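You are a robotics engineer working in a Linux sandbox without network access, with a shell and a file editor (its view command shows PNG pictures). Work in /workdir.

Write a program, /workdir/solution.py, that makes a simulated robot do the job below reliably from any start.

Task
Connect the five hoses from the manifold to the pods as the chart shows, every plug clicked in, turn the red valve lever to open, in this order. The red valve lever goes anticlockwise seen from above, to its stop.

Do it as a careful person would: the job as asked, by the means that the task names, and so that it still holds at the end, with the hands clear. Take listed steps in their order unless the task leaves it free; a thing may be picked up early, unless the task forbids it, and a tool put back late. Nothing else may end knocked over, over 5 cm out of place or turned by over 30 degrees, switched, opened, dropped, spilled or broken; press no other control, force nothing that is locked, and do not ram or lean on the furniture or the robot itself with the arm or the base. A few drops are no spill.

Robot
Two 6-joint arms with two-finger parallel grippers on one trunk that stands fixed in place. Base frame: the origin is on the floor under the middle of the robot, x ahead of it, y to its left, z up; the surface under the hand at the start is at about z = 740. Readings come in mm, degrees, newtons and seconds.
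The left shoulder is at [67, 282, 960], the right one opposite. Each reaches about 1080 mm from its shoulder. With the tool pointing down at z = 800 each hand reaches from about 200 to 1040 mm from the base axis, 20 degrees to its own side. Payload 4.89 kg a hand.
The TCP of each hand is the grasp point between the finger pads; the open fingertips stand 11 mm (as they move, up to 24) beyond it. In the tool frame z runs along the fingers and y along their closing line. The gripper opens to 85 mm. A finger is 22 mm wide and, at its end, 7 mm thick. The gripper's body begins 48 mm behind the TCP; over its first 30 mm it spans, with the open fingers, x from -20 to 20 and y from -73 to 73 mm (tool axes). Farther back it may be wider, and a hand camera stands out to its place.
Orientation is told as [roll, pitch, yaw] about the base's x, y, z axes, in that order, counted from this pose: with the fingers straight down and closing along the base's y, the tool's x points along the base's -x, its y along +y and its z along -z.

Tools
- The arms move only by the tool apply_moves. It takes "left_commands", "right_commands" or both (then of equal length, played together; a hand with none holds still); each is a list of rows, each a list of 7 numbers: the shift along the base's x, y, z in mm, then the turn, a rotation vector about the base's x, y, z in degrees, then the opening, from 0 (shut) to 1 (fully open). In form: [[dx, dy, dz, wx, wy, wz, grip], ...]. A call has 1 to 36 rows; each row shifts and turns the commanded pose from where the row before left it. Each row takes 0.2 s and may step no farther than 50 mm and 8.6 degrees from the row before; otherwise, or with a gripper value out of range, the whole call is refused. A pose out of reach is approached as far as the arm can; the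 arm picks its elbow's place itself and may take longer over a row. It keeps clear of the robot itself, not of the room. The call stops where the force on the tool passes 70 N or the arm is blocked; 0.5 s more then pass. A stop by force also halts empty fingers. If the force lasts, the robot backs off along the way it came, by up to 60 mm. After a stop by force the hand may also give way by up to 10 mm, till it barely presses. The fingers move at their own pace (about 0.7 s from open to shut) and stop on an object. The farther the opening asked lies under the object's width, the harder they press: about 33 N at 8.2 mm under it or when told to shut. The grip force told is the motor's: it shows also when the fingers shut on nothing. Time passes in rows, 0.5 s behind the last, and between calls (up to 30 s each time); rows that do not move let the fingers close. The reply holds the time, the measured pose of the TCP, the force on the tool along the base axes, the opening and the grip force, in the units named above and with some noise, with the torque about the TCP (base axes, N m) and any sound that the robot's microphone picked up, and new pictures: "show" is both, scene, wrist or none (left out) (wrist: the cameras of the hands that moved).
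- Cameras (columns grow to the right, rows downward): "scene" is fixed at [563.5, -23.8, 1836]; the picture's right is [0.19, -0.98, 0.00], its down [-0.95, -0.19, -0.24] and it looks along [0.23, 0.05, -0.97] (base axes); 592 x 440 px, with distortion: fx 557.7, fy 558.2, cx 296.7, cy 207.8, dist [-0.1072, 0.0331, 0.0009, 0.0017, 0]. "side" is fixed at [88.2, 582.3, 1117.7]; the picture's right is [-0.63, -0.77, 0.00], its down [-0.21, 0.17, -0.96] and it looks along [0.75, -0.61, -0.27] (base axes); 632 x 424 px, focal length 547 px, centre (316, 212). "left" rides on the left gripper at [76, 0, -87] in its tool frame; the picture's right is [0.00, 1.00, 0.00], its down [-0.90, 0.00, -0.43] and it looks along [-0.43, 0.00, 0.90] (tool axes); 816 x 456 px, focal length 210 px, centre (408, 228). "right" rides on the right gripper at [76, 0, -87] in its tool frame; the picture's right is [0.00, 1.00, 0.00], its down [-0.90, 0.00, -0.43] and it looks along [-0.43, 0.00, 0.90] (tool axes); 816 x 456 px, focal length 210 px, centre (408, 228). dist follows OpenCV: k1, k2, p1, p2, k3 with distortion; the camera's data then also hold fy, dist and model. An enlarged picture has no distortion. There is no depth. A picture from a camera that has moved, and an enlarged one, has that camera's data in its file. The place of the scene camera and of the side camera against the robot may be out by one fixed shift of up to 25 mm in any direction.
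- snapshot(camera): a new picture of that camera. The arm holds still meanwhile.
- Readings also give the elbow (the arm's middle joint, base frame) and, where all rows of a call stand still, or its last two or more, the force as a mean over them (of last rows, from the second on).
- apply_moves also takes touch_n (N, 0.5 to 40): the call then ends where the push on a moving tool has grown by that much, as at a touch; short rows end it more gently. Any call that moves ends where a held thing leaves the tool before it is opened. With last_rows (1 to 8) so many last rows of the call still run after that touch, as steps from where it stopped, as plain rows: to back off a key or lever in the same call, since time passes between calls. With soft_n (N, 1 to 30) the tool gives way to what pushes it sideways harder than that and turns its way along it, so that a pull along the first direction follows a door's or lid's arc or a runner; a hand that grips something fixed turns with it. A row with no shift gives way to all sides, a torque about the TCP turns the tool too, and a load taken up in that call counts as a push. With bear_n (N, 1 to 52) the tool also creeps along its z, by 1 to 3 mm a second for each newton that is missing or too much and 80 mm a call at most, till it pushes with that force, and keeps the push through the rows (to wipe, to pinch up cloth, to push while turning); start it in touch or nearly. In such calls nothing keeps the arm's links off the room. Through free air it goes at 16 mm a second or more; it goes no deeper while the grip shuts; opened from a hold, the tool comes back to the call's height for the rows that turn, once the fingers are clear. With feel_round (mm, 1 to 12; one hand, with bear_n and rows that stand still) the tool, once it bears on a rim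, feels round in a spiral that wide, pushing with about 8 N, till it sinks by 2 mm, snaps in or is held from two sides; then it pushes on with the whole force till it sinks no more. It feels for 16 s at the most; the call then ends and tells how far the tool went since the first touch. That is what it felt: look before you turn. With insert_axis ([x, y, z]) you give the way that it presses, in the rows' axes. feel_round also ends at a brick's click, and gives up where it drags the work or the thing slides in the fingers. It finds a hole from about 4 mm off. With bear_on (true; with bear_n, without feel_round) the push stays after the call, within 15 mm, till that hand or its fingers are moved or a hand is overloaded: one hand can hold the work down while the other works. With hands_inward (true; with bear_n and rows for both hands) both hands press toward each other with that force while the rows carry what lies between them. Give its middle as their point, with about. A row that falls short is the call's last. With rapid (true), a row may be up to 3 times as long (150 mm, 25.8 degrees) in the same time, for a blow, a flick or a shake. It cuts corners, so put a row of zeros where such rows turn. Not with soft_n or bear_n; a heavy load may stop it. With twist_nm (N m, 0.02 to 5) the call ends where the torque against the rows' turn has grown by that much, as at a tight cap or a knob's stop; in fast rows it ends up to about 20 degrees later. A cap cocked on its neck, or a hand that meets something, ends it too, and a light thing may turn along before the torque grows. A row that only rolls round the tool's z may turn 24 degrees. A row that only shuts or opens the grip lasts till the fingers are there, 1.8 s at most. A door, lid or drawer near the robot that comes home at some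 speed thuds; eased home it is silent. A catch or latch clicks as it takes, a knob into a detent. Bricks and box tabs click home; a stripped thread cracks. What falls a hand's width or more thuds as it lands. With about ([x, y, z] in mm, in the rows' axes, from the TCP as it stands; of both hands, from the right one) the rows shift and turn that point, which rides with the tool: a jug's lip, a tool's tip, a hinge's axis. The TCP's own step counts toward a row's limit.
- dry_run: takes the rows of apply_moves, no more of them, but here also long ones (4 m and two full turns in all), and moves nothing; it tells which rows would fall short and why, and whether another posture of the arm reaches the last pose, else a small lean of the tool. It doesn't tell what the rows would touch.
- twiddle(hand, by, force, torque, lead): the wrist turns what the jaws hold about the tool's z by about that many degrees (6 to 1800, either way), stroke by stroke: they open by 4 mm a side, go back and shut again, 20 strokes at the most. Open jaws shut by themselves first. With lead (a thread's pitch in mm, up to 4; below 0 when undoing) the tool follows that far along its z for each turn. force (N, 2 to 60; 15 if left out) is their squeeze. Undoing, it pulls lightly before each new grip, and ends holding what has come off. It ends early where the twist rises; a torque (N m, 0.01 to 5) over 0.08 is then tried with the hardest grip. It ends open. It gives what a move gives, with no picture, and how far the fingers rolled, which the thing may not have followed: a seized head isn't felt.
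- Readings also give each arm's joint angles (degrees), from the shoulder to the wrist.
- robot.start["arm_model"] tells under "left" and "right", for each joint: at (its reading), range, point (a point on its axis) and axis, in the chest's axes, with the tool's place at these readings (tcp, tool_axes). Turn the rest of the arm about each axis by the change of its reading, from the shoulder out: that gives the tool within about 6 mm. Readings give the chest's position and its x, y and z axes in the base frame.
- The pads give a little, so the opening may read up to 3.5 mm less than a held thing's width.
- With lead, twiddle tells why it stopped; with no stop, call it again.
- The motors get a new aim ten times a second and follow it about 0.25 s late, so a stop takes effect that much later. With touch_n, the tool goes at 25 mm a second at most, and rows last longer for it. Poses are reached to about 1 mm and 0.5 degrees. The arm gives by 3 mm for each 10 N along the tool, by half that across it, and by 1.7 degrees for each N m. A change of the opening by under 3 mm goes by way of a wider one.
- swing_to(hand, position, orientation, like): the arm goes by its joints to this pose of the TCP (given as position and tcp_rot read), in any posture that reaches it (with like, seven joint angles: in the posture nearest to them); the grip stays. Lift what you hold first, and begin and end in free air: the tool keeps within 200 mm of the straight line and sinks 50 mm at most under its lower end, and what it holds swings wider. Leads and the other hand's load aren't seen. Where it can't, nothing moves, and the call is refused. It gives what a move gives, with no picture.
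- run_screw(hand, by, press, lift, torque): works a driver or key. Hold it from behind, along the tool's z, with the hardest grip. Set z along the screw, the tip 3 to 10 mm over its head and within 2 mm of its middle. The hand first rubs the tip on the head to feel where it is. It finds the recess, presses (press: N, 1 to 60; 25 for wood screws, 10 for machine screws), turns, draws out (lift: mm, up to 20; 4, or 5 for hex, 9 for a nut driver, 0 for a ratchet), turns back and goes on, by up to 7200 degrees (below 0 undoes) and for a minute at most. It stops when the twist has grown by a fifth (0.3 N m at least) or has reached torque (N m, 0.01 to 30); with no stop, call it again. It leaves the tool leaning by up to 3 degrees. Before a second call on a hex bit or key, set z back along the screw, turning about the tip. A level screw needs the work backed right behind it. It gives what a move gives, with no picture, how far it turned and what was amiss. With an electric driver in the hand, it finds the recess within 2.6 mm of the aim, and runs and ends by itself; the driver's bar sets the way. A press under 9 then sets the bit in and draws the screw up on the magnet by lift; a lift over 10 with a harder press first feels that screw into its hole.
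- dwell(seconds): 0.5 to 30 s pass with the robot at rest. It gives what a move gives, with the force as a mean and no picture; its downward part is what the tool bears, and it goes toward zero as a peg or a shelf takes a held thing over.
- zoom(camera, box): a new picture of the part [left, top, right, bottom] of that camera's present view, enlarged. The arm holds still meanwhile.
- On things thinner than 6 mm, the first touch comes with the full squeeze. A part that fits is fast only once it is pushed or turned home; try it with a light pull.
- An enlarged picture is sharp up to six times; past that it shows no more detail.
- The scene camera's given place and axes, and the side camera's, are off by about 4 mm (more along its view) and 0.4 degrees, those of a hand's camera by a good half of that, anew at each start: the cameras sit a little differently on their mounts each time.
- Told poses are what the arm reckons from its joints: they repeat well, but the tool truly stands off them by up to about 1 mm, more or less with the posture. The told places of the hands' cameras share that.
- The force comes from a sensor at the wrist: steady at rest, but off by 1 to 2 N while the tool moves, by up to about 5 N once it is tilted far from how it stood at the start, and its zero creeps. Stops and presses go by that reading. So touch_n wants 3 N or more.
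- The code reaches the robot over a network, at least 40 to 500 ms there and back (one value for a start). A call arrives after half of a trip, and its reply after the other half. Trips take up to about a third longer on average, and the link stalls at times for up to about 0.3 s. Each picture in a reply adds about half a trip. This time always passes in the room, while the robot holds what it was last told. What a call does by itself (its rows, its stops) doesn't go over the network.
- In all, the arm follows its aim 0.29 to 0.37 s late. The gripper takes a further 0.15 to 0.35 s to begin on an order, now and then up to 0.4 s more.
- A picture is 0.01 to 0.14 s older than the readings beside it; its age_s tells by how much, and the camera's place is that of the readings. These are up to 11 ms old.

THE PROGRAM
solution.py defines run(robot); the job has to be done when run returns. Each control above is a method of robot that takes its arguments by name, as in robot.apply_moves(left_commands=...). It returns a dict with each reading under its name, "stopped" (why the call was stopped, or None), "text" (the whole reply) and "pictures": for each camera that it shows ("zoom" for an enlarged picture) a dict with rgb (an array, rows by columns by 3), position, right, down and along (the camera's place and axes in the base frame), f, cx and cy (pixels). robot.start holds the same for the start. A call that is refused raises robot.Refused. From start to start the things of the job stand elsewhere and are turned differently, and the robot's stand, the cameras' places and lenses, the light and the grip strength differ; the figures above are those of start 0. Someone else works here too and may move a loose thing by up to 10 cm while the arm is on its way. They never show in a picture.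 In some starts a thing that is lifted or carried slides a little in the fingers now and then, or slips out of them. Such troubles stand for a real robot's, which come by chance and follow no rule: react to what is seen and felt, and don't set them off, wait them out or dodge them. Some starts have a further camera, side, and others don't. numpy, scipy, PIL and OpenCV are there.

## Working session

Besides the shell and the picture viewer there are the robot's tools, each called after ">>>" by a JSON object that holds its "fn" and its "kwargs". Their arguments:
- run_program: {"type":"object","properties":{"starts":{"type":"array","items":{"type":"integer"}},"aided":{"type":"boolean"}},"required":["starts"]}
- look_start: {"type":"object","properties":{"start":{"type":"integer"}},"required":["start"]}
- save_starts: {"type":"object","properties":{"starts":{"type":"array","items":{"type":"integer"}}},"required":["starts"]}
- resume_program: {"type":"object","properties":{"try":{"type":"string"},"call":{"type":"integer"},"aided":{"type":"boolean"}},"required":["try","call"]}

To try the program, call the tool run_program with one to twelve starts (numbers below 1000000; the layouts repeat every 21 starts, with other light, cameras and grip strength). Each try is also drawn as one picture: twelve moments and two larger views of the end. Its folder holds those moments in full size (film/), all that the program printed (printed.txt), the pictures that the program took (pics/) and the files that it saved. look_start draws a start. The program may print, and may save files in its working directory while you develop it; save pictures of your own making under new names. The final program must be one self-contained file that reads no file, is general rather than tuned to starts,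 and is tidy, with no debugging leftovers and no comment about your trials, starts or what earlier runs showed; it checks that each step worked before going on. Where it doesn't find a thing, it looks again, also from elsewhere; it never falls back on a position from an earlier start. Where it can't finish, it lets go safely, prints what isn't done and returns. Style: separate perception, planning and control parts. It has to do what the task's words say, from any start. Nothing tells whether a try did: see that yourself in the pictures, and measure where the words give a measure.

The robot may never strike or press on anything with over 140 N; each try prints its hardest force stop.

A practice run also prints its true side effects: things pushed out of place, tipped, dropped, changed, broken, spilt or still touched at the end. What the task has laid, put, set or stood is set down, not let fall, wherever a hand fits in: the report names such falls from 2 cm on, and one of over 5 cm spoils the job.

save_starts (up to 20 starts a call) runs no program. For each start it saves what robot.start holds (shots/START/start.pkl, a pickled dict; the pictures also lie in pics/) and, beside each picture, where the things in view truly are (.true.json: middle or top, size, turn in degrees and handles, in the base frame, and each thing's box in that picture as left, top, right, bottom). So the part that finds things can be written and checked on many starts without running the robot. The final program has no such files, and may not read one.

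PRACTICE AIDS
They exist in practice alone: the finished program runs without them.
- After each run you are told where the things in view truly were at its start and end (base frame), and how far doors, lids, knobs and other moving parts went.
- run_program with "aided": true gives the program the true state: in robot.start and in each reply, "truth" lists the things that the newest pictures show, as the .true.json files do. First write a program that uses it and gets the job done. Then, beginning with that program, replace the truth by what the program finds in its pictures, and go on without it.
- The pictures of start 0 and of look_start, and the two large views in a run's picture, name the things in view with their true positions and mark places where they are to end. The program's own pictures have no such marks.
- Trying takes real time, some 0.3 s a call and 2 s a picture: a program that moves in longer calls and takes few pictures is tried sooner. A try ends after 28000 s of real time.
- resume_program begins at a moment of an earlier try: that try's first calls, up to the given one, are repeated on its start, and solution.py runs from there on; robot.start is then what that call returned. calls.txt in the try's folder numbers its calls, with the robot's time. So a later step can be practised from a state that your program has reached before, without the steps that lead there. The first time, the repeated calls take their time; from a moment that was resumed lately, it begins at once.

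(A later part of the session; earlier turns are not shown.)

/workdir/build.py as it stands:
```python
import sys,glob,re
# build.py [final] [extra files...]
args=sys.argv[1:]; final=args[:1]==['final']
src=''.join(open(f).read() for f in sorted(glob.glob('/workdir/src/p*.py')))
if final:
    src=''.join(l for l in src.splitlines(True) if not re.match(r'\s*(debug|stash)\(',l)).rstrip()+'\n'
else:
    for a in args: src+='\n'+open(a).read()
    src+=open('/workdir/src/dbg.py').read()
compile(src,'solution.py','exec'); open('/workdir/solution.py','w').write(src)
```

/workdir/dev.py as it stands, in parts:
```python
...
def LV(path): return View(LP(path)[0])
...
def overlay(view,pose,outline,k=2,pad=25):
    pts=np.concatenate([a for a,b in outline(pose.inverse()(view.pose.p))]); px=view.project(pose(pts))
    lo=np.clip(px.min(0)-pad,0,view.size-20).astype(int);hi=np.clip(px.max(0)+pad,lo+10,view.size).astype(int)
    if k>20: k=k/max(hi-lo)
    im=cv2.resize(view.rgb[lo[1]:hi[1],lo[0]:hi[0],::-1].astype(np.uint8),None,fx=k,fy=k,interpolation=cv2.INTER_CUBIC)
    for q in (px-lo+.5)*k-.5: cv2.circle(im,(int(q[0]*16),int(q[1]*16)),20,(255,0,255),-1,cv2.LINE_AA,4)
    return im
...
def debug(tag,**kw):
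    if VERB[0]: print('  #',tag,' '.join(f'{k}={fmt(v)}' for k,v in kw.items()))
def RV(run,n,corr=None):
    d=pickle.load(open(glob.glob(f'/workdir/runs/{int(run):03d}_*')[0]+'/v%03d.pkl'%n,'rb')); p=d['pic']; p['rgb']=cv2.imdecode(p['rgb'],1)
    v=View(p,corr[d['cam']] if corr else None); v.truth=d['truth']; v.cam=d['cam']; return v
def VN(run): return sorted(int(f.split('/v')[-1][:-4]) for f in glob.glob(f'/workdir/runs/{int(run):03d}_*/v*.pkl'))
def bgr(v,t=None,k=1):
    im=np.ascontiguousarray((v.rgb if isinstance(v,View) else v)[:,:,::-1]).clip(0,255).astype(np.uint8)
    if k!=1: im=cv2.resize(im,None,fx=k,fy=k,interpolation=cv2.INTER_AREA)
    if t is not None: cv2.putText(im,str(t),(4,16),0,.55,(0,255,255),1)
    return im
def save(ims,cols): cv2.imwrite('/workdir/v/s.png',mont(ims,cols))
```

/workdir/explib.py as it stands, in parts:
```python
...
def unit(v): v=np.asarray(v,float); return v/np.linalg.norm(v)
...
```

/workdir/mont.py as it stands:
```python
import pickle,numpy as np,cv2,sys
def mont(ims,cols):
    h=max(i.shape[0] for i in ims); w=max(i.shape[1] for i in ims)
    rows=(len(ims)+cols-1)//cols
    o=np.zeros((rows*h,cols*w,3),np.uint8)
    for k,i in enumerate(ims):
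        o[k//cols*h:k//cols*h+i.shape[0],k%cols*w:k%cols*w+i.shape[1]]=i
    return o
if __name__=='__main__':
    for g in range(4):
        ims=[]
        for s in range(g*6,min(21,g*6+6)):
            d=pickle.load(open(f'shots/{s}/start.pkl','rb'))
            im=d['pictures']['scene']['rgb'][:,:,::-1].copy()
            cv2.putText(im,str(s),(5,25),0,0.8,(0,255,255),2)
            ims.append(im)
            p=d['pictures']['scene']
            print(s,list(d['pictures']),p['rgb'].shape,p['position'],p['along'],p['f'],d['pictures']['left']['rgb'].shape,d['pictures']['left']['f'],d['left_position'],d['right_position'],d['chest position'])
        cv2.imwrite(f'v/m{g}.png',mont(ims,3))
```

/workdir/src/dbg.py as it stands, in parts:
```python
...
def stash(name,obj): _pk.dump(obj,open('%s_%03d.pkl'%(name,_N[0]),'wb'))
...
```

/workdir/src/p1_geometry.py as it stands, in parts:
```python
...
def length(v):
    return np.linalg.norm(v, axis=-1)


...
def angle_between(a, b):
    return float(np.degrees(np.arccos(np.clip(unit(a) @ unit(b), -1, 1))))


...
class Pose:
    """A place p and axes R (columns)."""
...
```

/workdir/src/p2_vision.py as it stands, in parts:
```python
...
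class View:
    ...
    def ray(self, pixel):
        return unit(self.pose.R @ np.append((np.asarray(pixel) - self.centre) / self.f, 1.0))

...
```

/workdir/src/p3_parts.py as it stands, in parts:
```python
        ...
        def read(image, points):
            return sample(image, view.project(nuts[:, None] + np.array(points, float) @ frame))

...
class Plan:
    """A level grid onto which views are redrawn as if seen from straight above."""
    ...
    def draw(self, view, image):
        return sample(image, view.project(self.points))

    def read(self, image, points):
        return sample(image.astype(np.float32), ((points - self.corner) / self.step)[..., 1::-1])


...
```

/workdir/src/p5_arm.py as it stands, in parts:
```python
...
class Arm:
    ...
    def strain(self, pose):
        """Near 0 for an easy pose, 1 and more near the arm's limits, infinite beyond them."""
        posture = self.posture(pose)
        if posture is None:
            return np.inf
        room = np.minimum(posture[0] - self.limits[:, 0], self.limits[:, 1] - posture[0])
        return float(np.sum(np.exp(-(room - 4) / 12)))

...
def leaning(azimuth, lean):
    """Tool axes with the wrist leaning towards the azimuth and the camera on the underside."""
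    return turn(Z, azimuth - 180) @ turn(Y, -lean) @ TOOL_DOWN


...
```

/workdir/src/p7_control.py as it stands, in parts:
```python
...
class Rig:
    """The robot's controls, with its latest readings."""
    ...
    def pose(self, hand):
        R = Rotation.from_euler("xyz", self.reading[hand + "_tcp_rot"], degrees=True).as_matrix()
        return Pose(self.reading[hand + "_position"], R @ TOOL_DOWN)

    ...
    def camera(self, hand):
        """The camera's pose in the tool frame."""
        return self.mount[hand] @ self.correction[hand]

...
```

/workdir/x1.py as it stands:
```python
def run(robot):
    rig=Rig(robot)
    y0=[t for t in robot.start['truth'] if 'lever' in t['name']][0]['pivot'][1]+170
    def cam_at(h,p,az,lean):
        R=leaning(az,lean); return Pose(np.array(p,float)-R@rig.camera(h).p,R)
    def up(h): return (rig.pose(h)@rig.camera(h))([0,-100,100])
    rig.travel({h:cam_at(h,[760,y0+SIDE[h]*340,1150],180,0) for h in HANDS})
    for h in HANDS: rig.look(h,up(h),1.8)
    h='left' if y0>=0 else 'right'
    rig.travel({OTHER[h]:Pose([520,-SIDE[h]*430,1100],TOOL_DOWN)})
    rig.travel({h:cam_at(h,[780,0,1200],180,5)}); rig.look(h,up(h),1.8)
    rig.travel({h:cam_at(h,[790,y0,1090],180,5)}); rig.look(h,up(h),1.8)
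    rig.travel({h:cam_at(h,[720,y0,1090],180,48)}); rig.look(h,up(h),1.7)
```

>>> {"fn": "run_program", "kwargs": {"starts": [13,16,6,4], "aided": true}}

```text
start 13: the program crashed; ended at 9 s after 4 calls; force stops 0; side effects: none; picture: runs/007_start13/film.png
truly, at the start (base frame, mm): red hose middle [816.0, -272.0, 744.0]; red hose plug middle [724.0, -218.0, 747.0], turned -109.0 degrees; red hose plug middle [710.0, -260.0, 747.0], turned -109.0 degrees; yellow hose middle [735.0, 307.0, 744.0]; yellow hose plug middle [633.0, 334.0, 747.0], turned -95.0 degrees; yellow hose plug middle [629.0, 290.0, 747.0], turned -95.0 degrees; green hose middle [727.0, -323.0, 744.0]; green hose plug middle [621.0, -312.0, 747.0], turned -84.0 degrees; green hose plug middle [625.0, -356.0, 747.0], turned -84.0 degrees; blue hose middle [888.0, 230.0, 744.0]; blue hose plug middle [790.0, 273.0, 747.0], turned -102.0 degrees; blue hose plug middle [781.0, 230.0, 747.0], turned -102.0 degrees; white hose middle [879.0, 431.0, 744.0]; white hose plug middle [777.0, 463.0, 747.0], turned -95.0 degrees; white hose plug middle [773.0, 419.0, 747.0], turned -95.0 degrees; red valve lever middle [856.0, -170.0, 785.0], turned to 0.0 degrees (shut 0.0, open 90.0)
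truly, at the end (base frame, mm): red hose middle [816.0, -272.0, 744.0]; red hose plug middle [724.0, -218.0, 747.0], turned -109.0 degrees; red hose plug middle [710.0, -260.0, 747.0], turned -109.0 degrees; yellow hose middle [735.0, 307.0, 744.0]; yellow hose plug middle [633.0, 334.0, 747.0], turned -95.0 degrees; yellow hose plug middle [629.0, 290.0, 747.0], turned -95.0 degrees; green hose middle [727.0, -323.0, 744.0]; green hose plug middle [621.0, -312.0, 747.0], turned -84.0 degrees; green hose plug middle [625.0, -356.0, 747.0], turned -84.0 degrees; blue hose middle [888.0, 230.0, 744.0]; blue hose plug middle [790.0, 273.0, 747.0], turned -102.0 degrees; blue hose plug middle [781.0, 230.0, 747.0], turned -102.0 degrees; white hose middle [879.0, 431.0, 744.0]; white hose plug middle [777.0, 463.0, 747.0], turned -95.0 degrees; white hose plug middle [773.0, 419.0, 747.0], turned -95.0 degrees; red valve lever middle [856.0, -170.0, 785.0], turned to 0.0 degrees (shut 0.0, open 90.0)
truly, parts that move: red valve lever turns from 0 (shut) to 90 (open) degrees: 0 at the start, 0 to 0 on the way, 0 at the end
real 5 s cpu 1 s
Traceback (most recent call last):
  File "solution.py", line 759, in run
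    try: _run(_Proxy(robot))
         ~~~~^^^^^^^^^^^^^^^
  File "solution.py", line 722, in run
    rig.travel({h:cam_at(h,[780,0,1200],180,5)}); rig.look(h,up(h),1.8)
    ~~~~~~~~~~^^^^^^^^^^^^^^^^^^^^^^^^^^^^^^^^^^
  File "solution.py", line 697, in travel
    for stop in plan_route(self.room, self.poses(), goals, self.openings()):
                ~~~~~~~~~~^^^^^^^^^^^^^^^^^^^^^^^^^^^^^^^^^^^^^^^^^^^^^^^^^
  File "solution.py", line 600, in plan_route
    raise Trouble("a pose is out of reach or blocked")
<run_path>.Trouble: a pose is out of reach or blocked

start 16: the program crashed; ended at 8 s after 4 calls; force stops 0; side effects: none; picture: runs/007_start16/film.png
truly, at the start (base frame, mm): red hose middle [765.0, -284.0, 744.0]; red hose plug middle [668.0, -329.0, 747.0], turned -53.0 degrees; red hose plug middle [695.0, -364.0, 747.0], turned -53.0 degrees; yellow hose middle [848.0, 290.0, 744.0]; yellow hose plug middle [741.0, 294.0, 747.0], turned -80.0 degrees; yellow hose plug middle [748.0, 250.0, 747.0], turned -80.0 degrees; green hose middle [835.0, -482.0, 744.0]; green hose plug middle [729.0, -497.0, 747.0], turned -70.0 degrees; green hose plug middle [744.0, -538.0, 747.0], turned -70.0 degrees; blue hose middle [732.0, 160.0, 744.0]; blue hose plug middle [642.0, 216.0, 747.0], turned -112.0 degrees; blue hose plug middle [626.0, 175.0, 747.0], turned -112.0 degrees; white hose middle [724.0, 374.0, 744.0]; white hose plug middle [626.0, 330.0, 747.0], turned -54.0 degrees; white hose plug middle [653.0, 294.0, 747.0], turned -54.0 degrees; red valve lever middle [856.0, -220.0, 785.0], turned to 0.0 degrees (shut 0.0, open 90.0)
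truly, at the end (base frame, mm): red hose middle [765.0, -284.0, 744.0]; red hose plug middle [668.0, -329.0, 747.0], turned -53.0 degrees; red hose plug middle [695.0, -364.0, 747.0], turned -53.0 degrees; yellow hose middle [848.0, 290.0, 744.0]; yellow hose plug middle [741.0, 294.0, 747.0], turned -80.0 degrees; yellow hose plug middle [748.0, 250.0, 747.0], turned -80.0 degrees; green hose middle [835.0, -482.0, 744.0]; green hose plug middle [729.0, -497.0, 747.0], turned -70.0 degrees; green hose plug middle [744.0, -538.0, 747.0], turned -70.0 degrees; blue hose middle [732.0, 160.0, 744.0]; blue hose plug middle [642.0, 216.0, 747.0], turned -112.0 degrees; blue hose plug middle [626.0, 175.0, 747.0], turned -112.0 degrees; white hose middle [724.0, 374.0, 744.0]; white hose plug middle [626.0, 330.0, 747.0], turned -54.0 degrees; white hose plug middle [653.0, 294.0, 747.0], turned -54.0 degrees; red valve lever middle [856.0, -220.0, 785.0], turned to 0.0 degrees (shut 0.0, open 90.0)
truly, parts that move: red valve lever turns from 0 (shut) to 90 (open) degrees: 0 at the start, 0 to 0 on the way, 0 at the end
real 5 s cpu 1 s
Traceback (most recent call last):
  File "solution.py", line 759, in run
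    try: _run(_Proxy(robot))
         ~~~~^^^^^^^^^^^^^^^
  File "solution.py", line 722, in run
    rig.travel({h:cam_at(h,[780,0,1200],180,5)}); rig.look(h,up(h),1.8)
    ~~~~~~~~~~^^^^^^^^^^^^^^^^^^^^^^^^^^^^^^^^^^
  File "solution.py", line 697, in travel
    for stop in plan_route(self.room, self.poses(), goals, self.openings()):
                ~~~~~~~~~~^^^^^^^^^^^^^^^^^^^^^^^^^^^^^^^^^^^^^^^^^^^^^^^^^
  File "solution.py", line 600, in plan_route
    raise Trouble("a pose is out of reach or blocked")
<run_path>.Trouble: a pose is out of reach or blocked

start 6: the program crashed; ended at 8 s after 4 calls; force stops 0; side effects: none; picture: runs/007_start6/film.png
truly, at the start (base frame, mm): red hose middle [810.0, -199.0, 744.0]; red hose plug middle [703.0, -223.0, 747.0], turned -56.0 degrees; red hose plug middle [728.0, -260.0, 747.0], turned -56.0 degrees; yellow hose middle [838.0, 344.0, 744.0]; yellow hose plug middle [733.0, 361.0, 747.0], turned -87.0 degrees; yellow hose plug middle [735.0, 317.0, 747.0], turned -87.0 degrees; green hose middle [764.0, -394.0, 744.0]; green hose plug middle [665.0, -354.0, 747.0], turned -100.0 degrees; green hose plug middle [657.0, -397.0, 747.0], turned -100.0 degrees; blue hose middle [733.0, 274.0, 744.0]; blue hose plug middle [627.0, 253.0, 747.0], turned -63.0 degrees; blue hose plug middle [647.0, 214.0, 747.0], turned -63.0 degrees; white hose middle [736.0, 396.0, 744.0]; white hose plug middle [632.0, 418.0, 747.0], turned -90.0 degrees; white hose plug middle [632.0, 374.0, 747.0], turned -90.0 degrees; red valve lever middle [856.0, -170.0, 785.0], turned to 0.0 degrees (shut 0.0, open 90.0)
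truly, at the end (base frame, mm): red hose middle [810.0, -199.0, 744.0]; red hose plug middle [703.0, -223.0, 747.0], turned -56.0 degrees; red hose plug middle [728.0, -260.0, 747.0], turned -56.0 degrees; yellow hose middle [838.0, 344.0, 744.0]; yellow hose plug middle [733.0, 361.0, 747.0], turned -87.0 degrees; yellow hose plug middle [735.0, 317.0, 747.0], turned -87.0 degrees; green hose middle [764.0, -394.0, 744.0]; green hose plug middle [665.0, -354.0, 747.0], turned -100.0 degrees; green hose plug middle [657.0, -397.0, 747.0], turned -100.0 degrees; blue hose middle [733.0, 274.0, 744.0]; blue hose plug middle [627.0, 253.0, 747.0], turned -63.0 degrees; blue hose plug middle [647.0, 214.0, 747.0], turned -63.0 degrees; white hose middle [736.0, 396.0, 744.0]; white hose plug middle [632.0, 418.0, 747.0], turned -90.0 degrees; white hose plug middle [632.0, 374.0, 747.0], turned -90.0 degrees; red valve lever middle [856.0, -170.0, 785.0], turned to 0.0 degrees (shut 0.0, open 90.0)
truly, parts that move: red valve lever turns from 0 (shut) to 90 (open) degrees: 0 at the start, 0 to 0 on the way, 0 at the end
real 5 s cpu 1 s
Traceback (most recent call last):
  File "solution.py", line 759, in run
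    try: _run(_Proxy(robot))
         ~~~~^^^^^^^^^^^^^^^
  File "solution.py", line 722, in run
    rig.travel({h:cam_at(h,[780,0,1200],180,5)}); rig.look(h,up(h),1.8)
    ~~~~~~~~~~^^^^^^^^^^^^^^^^^^^^^^^^^^^^^^^^^^
  File "solution.py", line 697, in travel
    for stop in plan_route(self.room, self.poses(), goals, self.openings()):
                ~~~~~~~~~~^^^^^^^^^^^^^^^^^^^^^^^^^^^^^^^^^^^^^^^^^^^^^^^^^
  File "solution.py", line 600, in plan_route
    raise Trouble("a pose is out of reach or blocked")
<run_path>.Trouble: a pose is out of reach or blocked

start 4: the program crashed; ended at 10 s after 4 calls; force stops 0; side effects: none; picture: runs/007_start4/film.png
truly, at the start (base frame, mm): red hose middle [750.0, -360.0, 744.0]; red hose plug middle [649.0, -325.0, 747.0], turned -97.0 degrees; red hose plug middle [644.0, -368.0, 747.0], turned -97.0 degrees; yellow hose middle [812.0, 309.0, 748.0]; yellow hose plug middle [717.0, 270.0, 748.0], turned 107.0 degrees; yellow hose plug middle [734.0, 245.0, 750.0], turned 136.0 degrees; green hose middle [890.0, -463.0, 744.0]; green hose plug middle [795.0, -413.0, 747.0], turned -106.0 degrees; green hose plug middle [783.0, -455.0, 747.0], turned -106.0 degrees; blue hose middle [851.0, 168.0, 744.0]; blue hose plug middle [751.0, 206.0, 747.0], turned -99.0 degrees; blue hose plug middle [744.0, 163.0, 747.0], turned -99.0 degrees; white hose middle [805.0, 323.0, 752.0]; white hose plug middle [762.0, 417.0, 749.0], turned 18.0 degrees; white hose plug middle [740.0, 401.0, 748.0], turned 45.0 degrees; red valve lever middle [856.0, -220.0, 785.0], turned to 0.0 degrees (shut 0.0, open 90.0)
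truly, at the end (base frame, mm): red hose middle [750.0, -360.0, 744.0]; red hose plug middle [649.0, -325.0, 747.0], turned -97.0 degrees; red hose plug middle [644.0, -368.0, 747.0], turned -97.0 degrees; yellow hose middle [812.0, 309.0, 748.0]; yellow hose plug middle [717.0, 270.0, 748.0], turned 107.0 degrees; yellow hose plug middle [734.0, 245.0, 750.0], turned 136.0 degrees; green hose middle [890.0, -463.0, 744.0]; green hose plug middle [795.0, -413.0, 747.0], turned -106.0 degrees; green hose plug middle [783.0, -455.0, 747.0], turned -106.0 degrees; blue hose middle [851.0, 168.0, 744.0]; blue hose plug middle [751.0, 206.0, 747.0], turned -99.0 degrees; blue hose plug middle [744.0, 163.0, 747.0], turned -99.0 degrees; white hose middle [805.0, 323.0, 752.0]; white hose plug middle [762.0, 417.0, 749.0], turned 18.0 degrees; white hose plug middle [740.0, 401.0, 748.0], turned 45.0 degrees; red valve lever middle [856.0, -220.0, 785.0], turned to 0.0 degrees (shut 0.0, open 90.0)
truly, parts that move: red valve lever turns from 0 (shut) to 90 (open) degrees: 0 at the start, 0 to 0 on the way, 0 at the end
real 5 s cpu 1 s
Traceback (most recent call last):
  File "solution.py", line 759, in run
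    try: _run(_Proxy(robot))
         ~~~~^^^^^^^^^^^^^^^
  File "solution.py", line 722, in run
    rig.travel({h:cam_at(h,[780,0,1200],180,5)}); rig.look(h,up(h),1.8)
    ~~~~~~~~~~^^^^^^^^^^^^^^^^^^^^^^^^^^^^^^^^^^
  File "solution.py", line 697, in travel
    for stop in plan_route(self.room, self.poses(), goals, self.openings()):
                ~~~~~~~~~~^^^^^^^^^^^^^^^^^^^^^^^^^^^^^^^^^^^^^^^^^^^^^^^^^
  File "solution.py", line 600, in plan_route
    raise Trouble("a pose is out of reach or blocked")
<run_path>.Trouble: a pose is out of reach or blocked
```

```bash
cd /workdir; ls runs; python3 - <<'E'
from dev import *
ims=[]
for r in (7,8):
    n=VN(r); print(n)
    ims+=[bgr(RV(r,i),f'{r}/{i}',.7) for i in (n[0],n[3],n[4])]
n=VN(9);ims+=[bgr(RV(9,i),f'9/{i}',.7) for i in (n[1],n[2],n[4])]
save(ims,3)
E
```

```text
003_start0
004_start0
005_start0
006_start0
007_start13
007_start16
007_start4
007_start6
[2, 2, 2, 2, 3, 3, 3, 3]
[]Traceback (most recent call last):
  File "<stdin>", line 5, in <module>
IndexError: list index out of range
```

View /workdir/v/s.png

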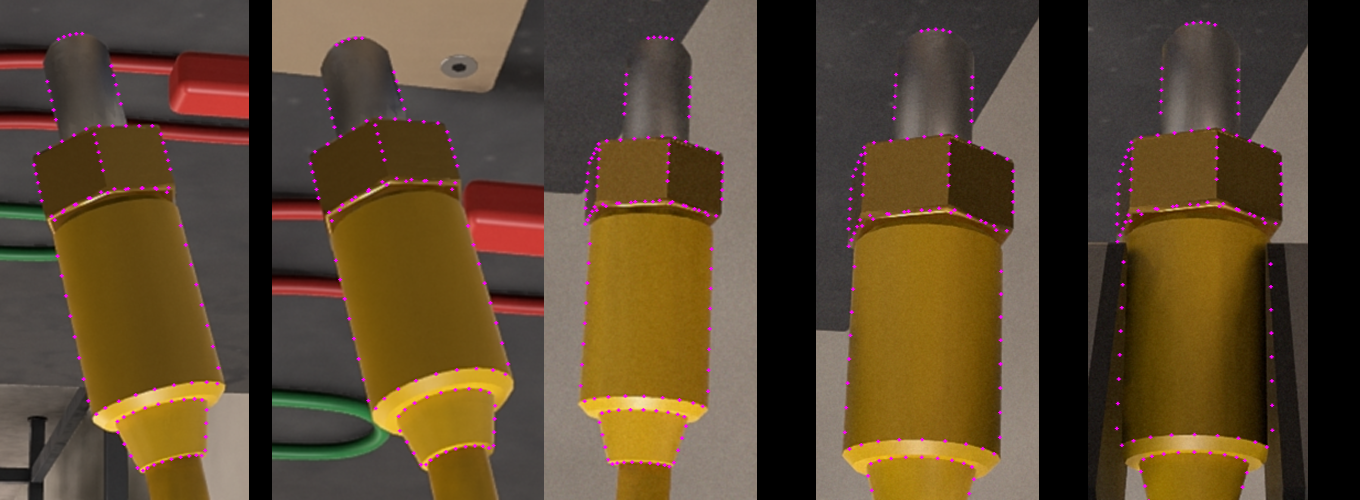

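```bash
cd /workdir
python3 - <<'E'
import re
s=open('dev.py').read()
s=s.replace("glob.glob(f'/workdir/runs/{int(run):03d}_*')[0]+'/v%03d.pkl'%n","f'/workdir/runs/{run}/v%03d.pkl'%n").replace("f'/workdir/runs/{int(run):03d}_*/v*.pkl'","f'/workdir/runs/{run}/v*.pkl'")
open('dev.py','w').write(s)
E
sed -i 's/\[780,0,1200\],180,5/[620,0,1150],180,20/; s/\[790,y0,1090\],180,5/[750,y0,1080],180,10/; s/\[720,y0,1090\],180,48/[700,y0,1080],180,48/' x1.py; python3 build.py x1.py; python3 - <<'E'
from dev import *
d=pickle.load(open('shots/0/start.pkl','rb'))
class R: start=d
rig=Rig(R)
for p,l in(([620,0,1150],20),([750,0,1080],10),([700,0,1080],48)):
    Rm=leaning(180,l); P=Pose(np.array(p)-Rm@rig.camera('left').p,Rm); print(rig.room.arms['left'].strain(P))
E
```

```text
0.02264893030138004
0.29784511098738486
0.02090541754730337
```

>>> {"fn": "run_program", "kwargs": {"starts": [13,16], "aided": true}}

```text
start 13: the program ran to its end; ended at 20 s after 10 calls; force stops 0; side effects: none; picture: runs/008_start13/film.png
truly, at the start (base frame, mm): red hose middle [816.0, -272.0, 744.0]; red hose plug middle [724.0, -218.0, 747.0], turned -109.0 degrees; red hose plug middle [710.0, -260.0, 747.0], turned -109.0 degrees; yellow hose middle [735.0, 307.0, 744.0]; yellow hose plug middle [633.0, 334.0, 747.0], turned -95.0 degrees; yellow hose plug middle [629.0, 290.0, 747.0], turned -95.0 degrees; green hose middle [727.0, -323.0, 744.0]; green hose plug middle [621.0, -312.0, 747.0], turned -84.0 degrees; green hose plug middle [625.0, -356.0, 747.0], turned -84.0 degrees; blue hose middle [888.0, 230.0, 744.0]; blue hose plug middle [790.0, 273.0, 747.0], turned -102.0 degrees; blue hose plug middle [781.0, 230.0, 747.0], turned -102.0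 degrees; white hose middle [879.0, 431.0, 744.0]; white hose plug middle [777.0, 463.0, 747.0], turned -95.0 degrees; white hose plug middle [773.0, 419.0, 747.0], turned -95.0 degrees; red valve lever middle [856.0, -170.0, 785.0], turned to 0.0 degrees (shut 0.0, open 90.0)
truly, at the end (base frame, mm): red hose middle [816.0, -272.0, 744.0]; red hose plug middle [724.0, -218.0, 747.0], turned -109.0 degrees; red hose plug middle [710.0, -260.0, 747.0], turned -109.0 degrees; yellow hose middle [735.0, 307.0, 744.0]; yellow hose plug middle [633.0, 334.0, 747.0], turned -95.0 degrees; yellow hose plug middle [629.0, 290.0, 747.0], turned -95.0 degrees; green hose middle [727.0, -323.0, 744.0]; green hose plug middle [621.0, -312.0, 747.0], turned -84.0 degrees; green hose plug middle [625.0, -356.0, 747.0], turned -84.0 degrees; blue hose middle [888.0, 230.0, 744.0]; blue hose plug middle [790.0, 273.0, 747.0], turned -102.0 degrees; blue hose plug middle [781.0, 230.0, 747.0], turned -102.0 degrees; white hose middle [879.0, 431.0, 744.0]; white hose plug middle [777.0, 463.0, 747.0], turned -95.0 degrees; white hose plug middle [773.0, 419.0, 747.0], turned -95.0 degrees; red valve lever middle [856.0, -170.0, 785.0], turned to 0.0 degrees (shut 0.0, open 90.0)
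truly, parts that move: red valve lever turns from 0 (shut) to 90 (open) degrees: 0 at the start, 0 to 0 on the way, 0 at the end
real 14 s cpu 1 s

start 16: the program ran to its end; ended at 18 s after 10 calls; force stops 0; side effects: none; picture: runs/008_start16/film.png
truly, at the start (base frame, mm): red hose middle [765.0, -284.0, 744.0]; red hose plug middle [668.0, -329.0, 747.0], turned -53.0 degrees; red hose plug middle [695.0, -364.0, 747.0], turned -53.0 degrees; yellow hose middle [848.0, 290.0, 744.0]; yellow hose plug middle [741.0, 294.0, 747.0], turned -80.0 degrees; yellow hose plug middle [748.0, 250.0, 747.0], turned -80.0 degrees; green hose middle [835.0, -482.0, 744.0]; green hose plug middle [729.0, -497.0, 747.0], turned -70.0 degrees; green hose plug middle [744.0, -538.0, 747.0], turned -70.0 degrees; blue hose middle [732.0, 160.0, 744.0]; blue hose plug middle [642.0, 216.0, 747.0], turned -112.0 degrees; blue hose plug middle [626.0, 175.0, 747.0], turned -112.0 degrees; white hose middle [724.0, 374.0, 744.0]; white hose plug middle [626.0, 330.0, 747.0], turned -54.0 degrees; white hose plug middle [653.0, 294.0, 747.0], turned -54.0 degrees; red valve lever middle [856.0, -220.0, 785.0], turned to 0.0 degrees (shut 0.0, open 90.0)
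truly, at the end (base frame, mm): red hose middle [765.0, -284.0, 744.0]; red hose plug middle [668.0, -329.0, 747.0], turned -53.0 degrees; red hose plug middle [695.0, -364.0, 747.0], turned -53.0 degrees; yellow hose middle [848.0, 290.0, 744.0]; yellow hose plug middle [741.0, 294.0, 747.0], turned -80.0 degrees; yellow hose plug middle [748.0, 250.0, 747.0], turned -80.0 degrees; green hose middle [835.0, -482.0, 744.0]; green hose plug middle [729.0, -497.0, 747.0], turned -70.0 degrees; green hose plug middle [744.0, -538.0, 747.0], turned -70.0 degrees; blue hose middle [732.0, 160.0, 744.0]; blue hose plug middle [642.0, 216.0, 747.0], turned -112.0 degrees; blue hose plug middle [626.0, 175.0, 747.0], turned -112.0 degrees; white hose middle [724.0, 374.0, 744.0]; white hose plug middle [626.0, 330.0, 747.0], turned -54.0 degrees; white hose plug middle [653.0, 294.0, 747.0], turned -54.0 degrees; red valve lever middle [856.0, -220.0, 785.0], turned to 0.0 degrees (shut 0.0, open 90.0)
truly, parts that move: red valve lever turns from 0 (shut) to 90 (open) degrees: 0 at the start, 0 to 0 on the way, 0 at the end
real 13 s cpu 1 s
```

```bash
cd /workdir; python3 - <<'E'
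from dev import *
ims=[]
for r in ('008_start13','008_start16'):
    n=VN(r); print(n)
    ims+=[bgr(RV(r,i),f'{r}/{i}',.65) for i in n[2:]]
ims+=[bgr(RV(r,i),f'{r}/{i}',.65) for r,i in (('007_start13',2),('007_start6',3),('007_start4',2))]
save(ims,3)
E
```

```text
[2, 3, 6, 8, 10]
[2, 3, 6, 8, 10]
```

View /workdir/v/s.png

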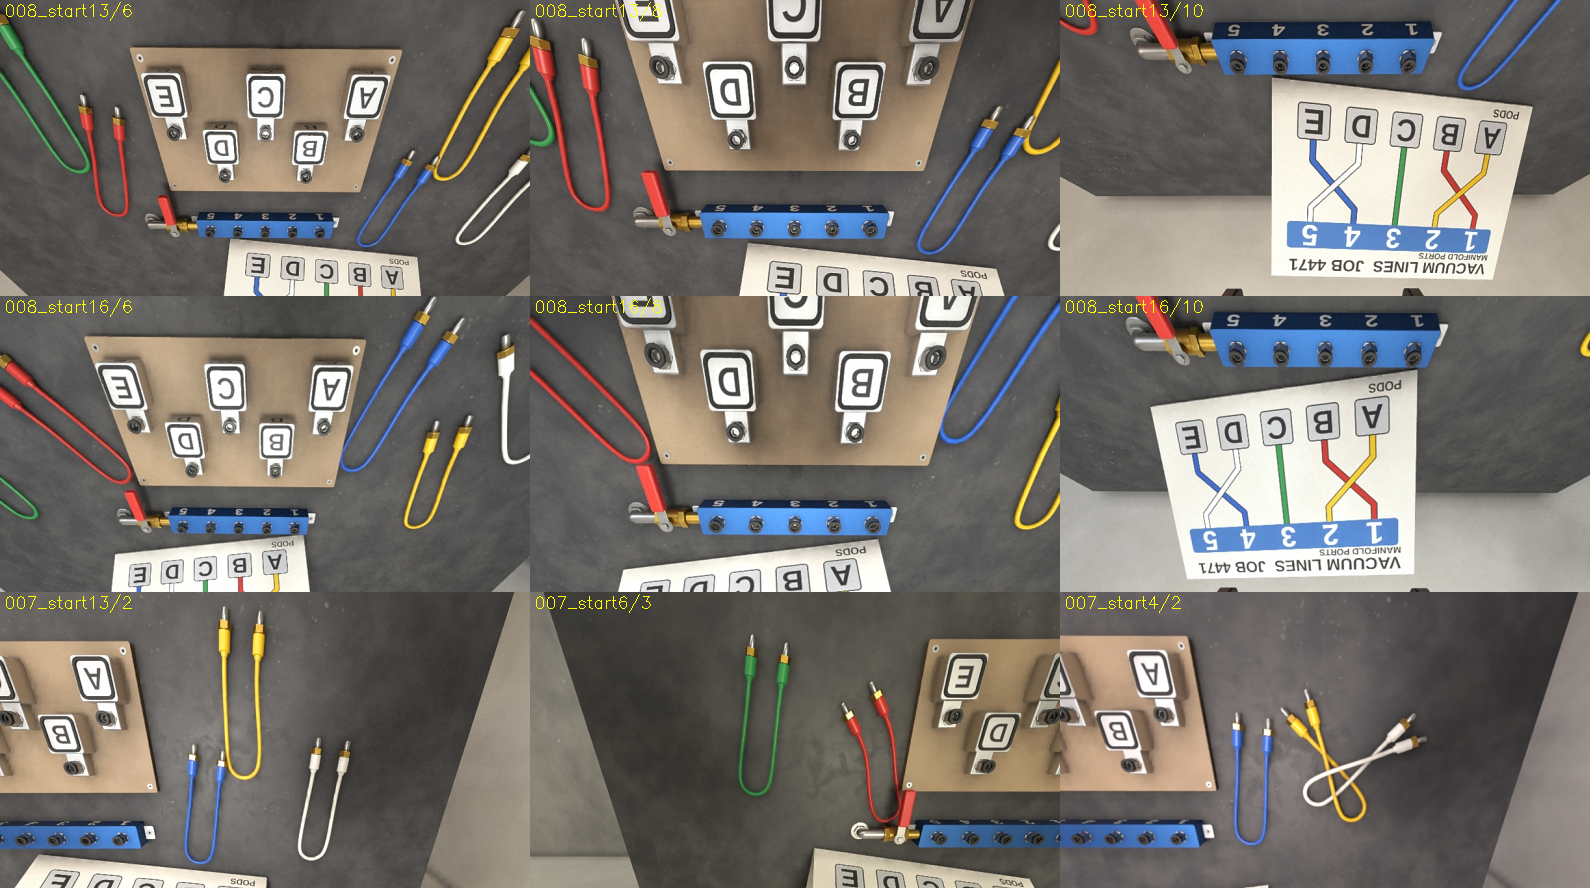

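```bash
cd /workdir; python3 - <<'E'
from dev import *
r='008_start13'; v6,v8,v10=[RV(r,i) for i in (6,8,10)]
def onz(v,px,z): d=v.ray(np.array(px)/.65); return v.pose.p+d*(z-v.pose.p[2])/d[2]
a,b=onz(v10,(212,78),740),onz(v10,(473,107),740); print('chart foot',a,b,length(a-b))
# top corners: lean such that side edges are perpendicular to the foot
e=unit(b-a)
for px,f in(((211,277),a),((433,279),b)):
    d=v10.ray(np.array(px)/.65); t=((f-v10.pose.p)@e)/(d@e); q=v10.pose.p+t*d; print(q,length(q-f),angle_between(q-f,Z))
print('table far',onz(v10,(100,196),740), 'side',onz(RV('007_start13',2),(515,0),740),onz(RV('007_start6',3),(20,0),740))
v=LV('runs/003_start0/b3.pkl'); d=v.ray((0,166));print('front',v.pose.p+d*(740-v.pose.p[2])/d[2])
ims=[]
for z,v in((750,v6),(770,v6),(786,v8)):
    pl=Plan([790,-40,z],180,230,.8); im=bgr(pl.draw(v,v.rgb),z)
    for x in range(650,1000,50): cv2.putText(im,str(x),(0,int((x-610)/.8)+4),0,.4,(255,0,255)); cv2.line(im,(28,int((x-610)/.8)),(600,int((x-610)/.8)),(255,0,255))
    for y in range(-250,200,50): cv2.line(im,(int((y+270)/.8),0),(int((y+270)/.8),500),(255,0,255)); cv2.putText(im,str(y),(int((y+270)/.8),445),0,.4,(255,0,255))
    ims.append(im)
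save(ims,3)
E
```

```text
chart foot [951.95 -76.4  740.  ] [1002.18  348.11  740.  ] 427.46877633071756
[1096.    -93.45 1007.78] 304.5441333208144 28.443458179583285
[1152.7   330.29 1003.07] 303.60866903904395 29.94880585236563
table far [1283.39 -467.39  740.  ] side [596.59 644.73 740.  ] [ 594.88 -639.88  740.  ]
front [580.32 -75.82 740.  ]
```

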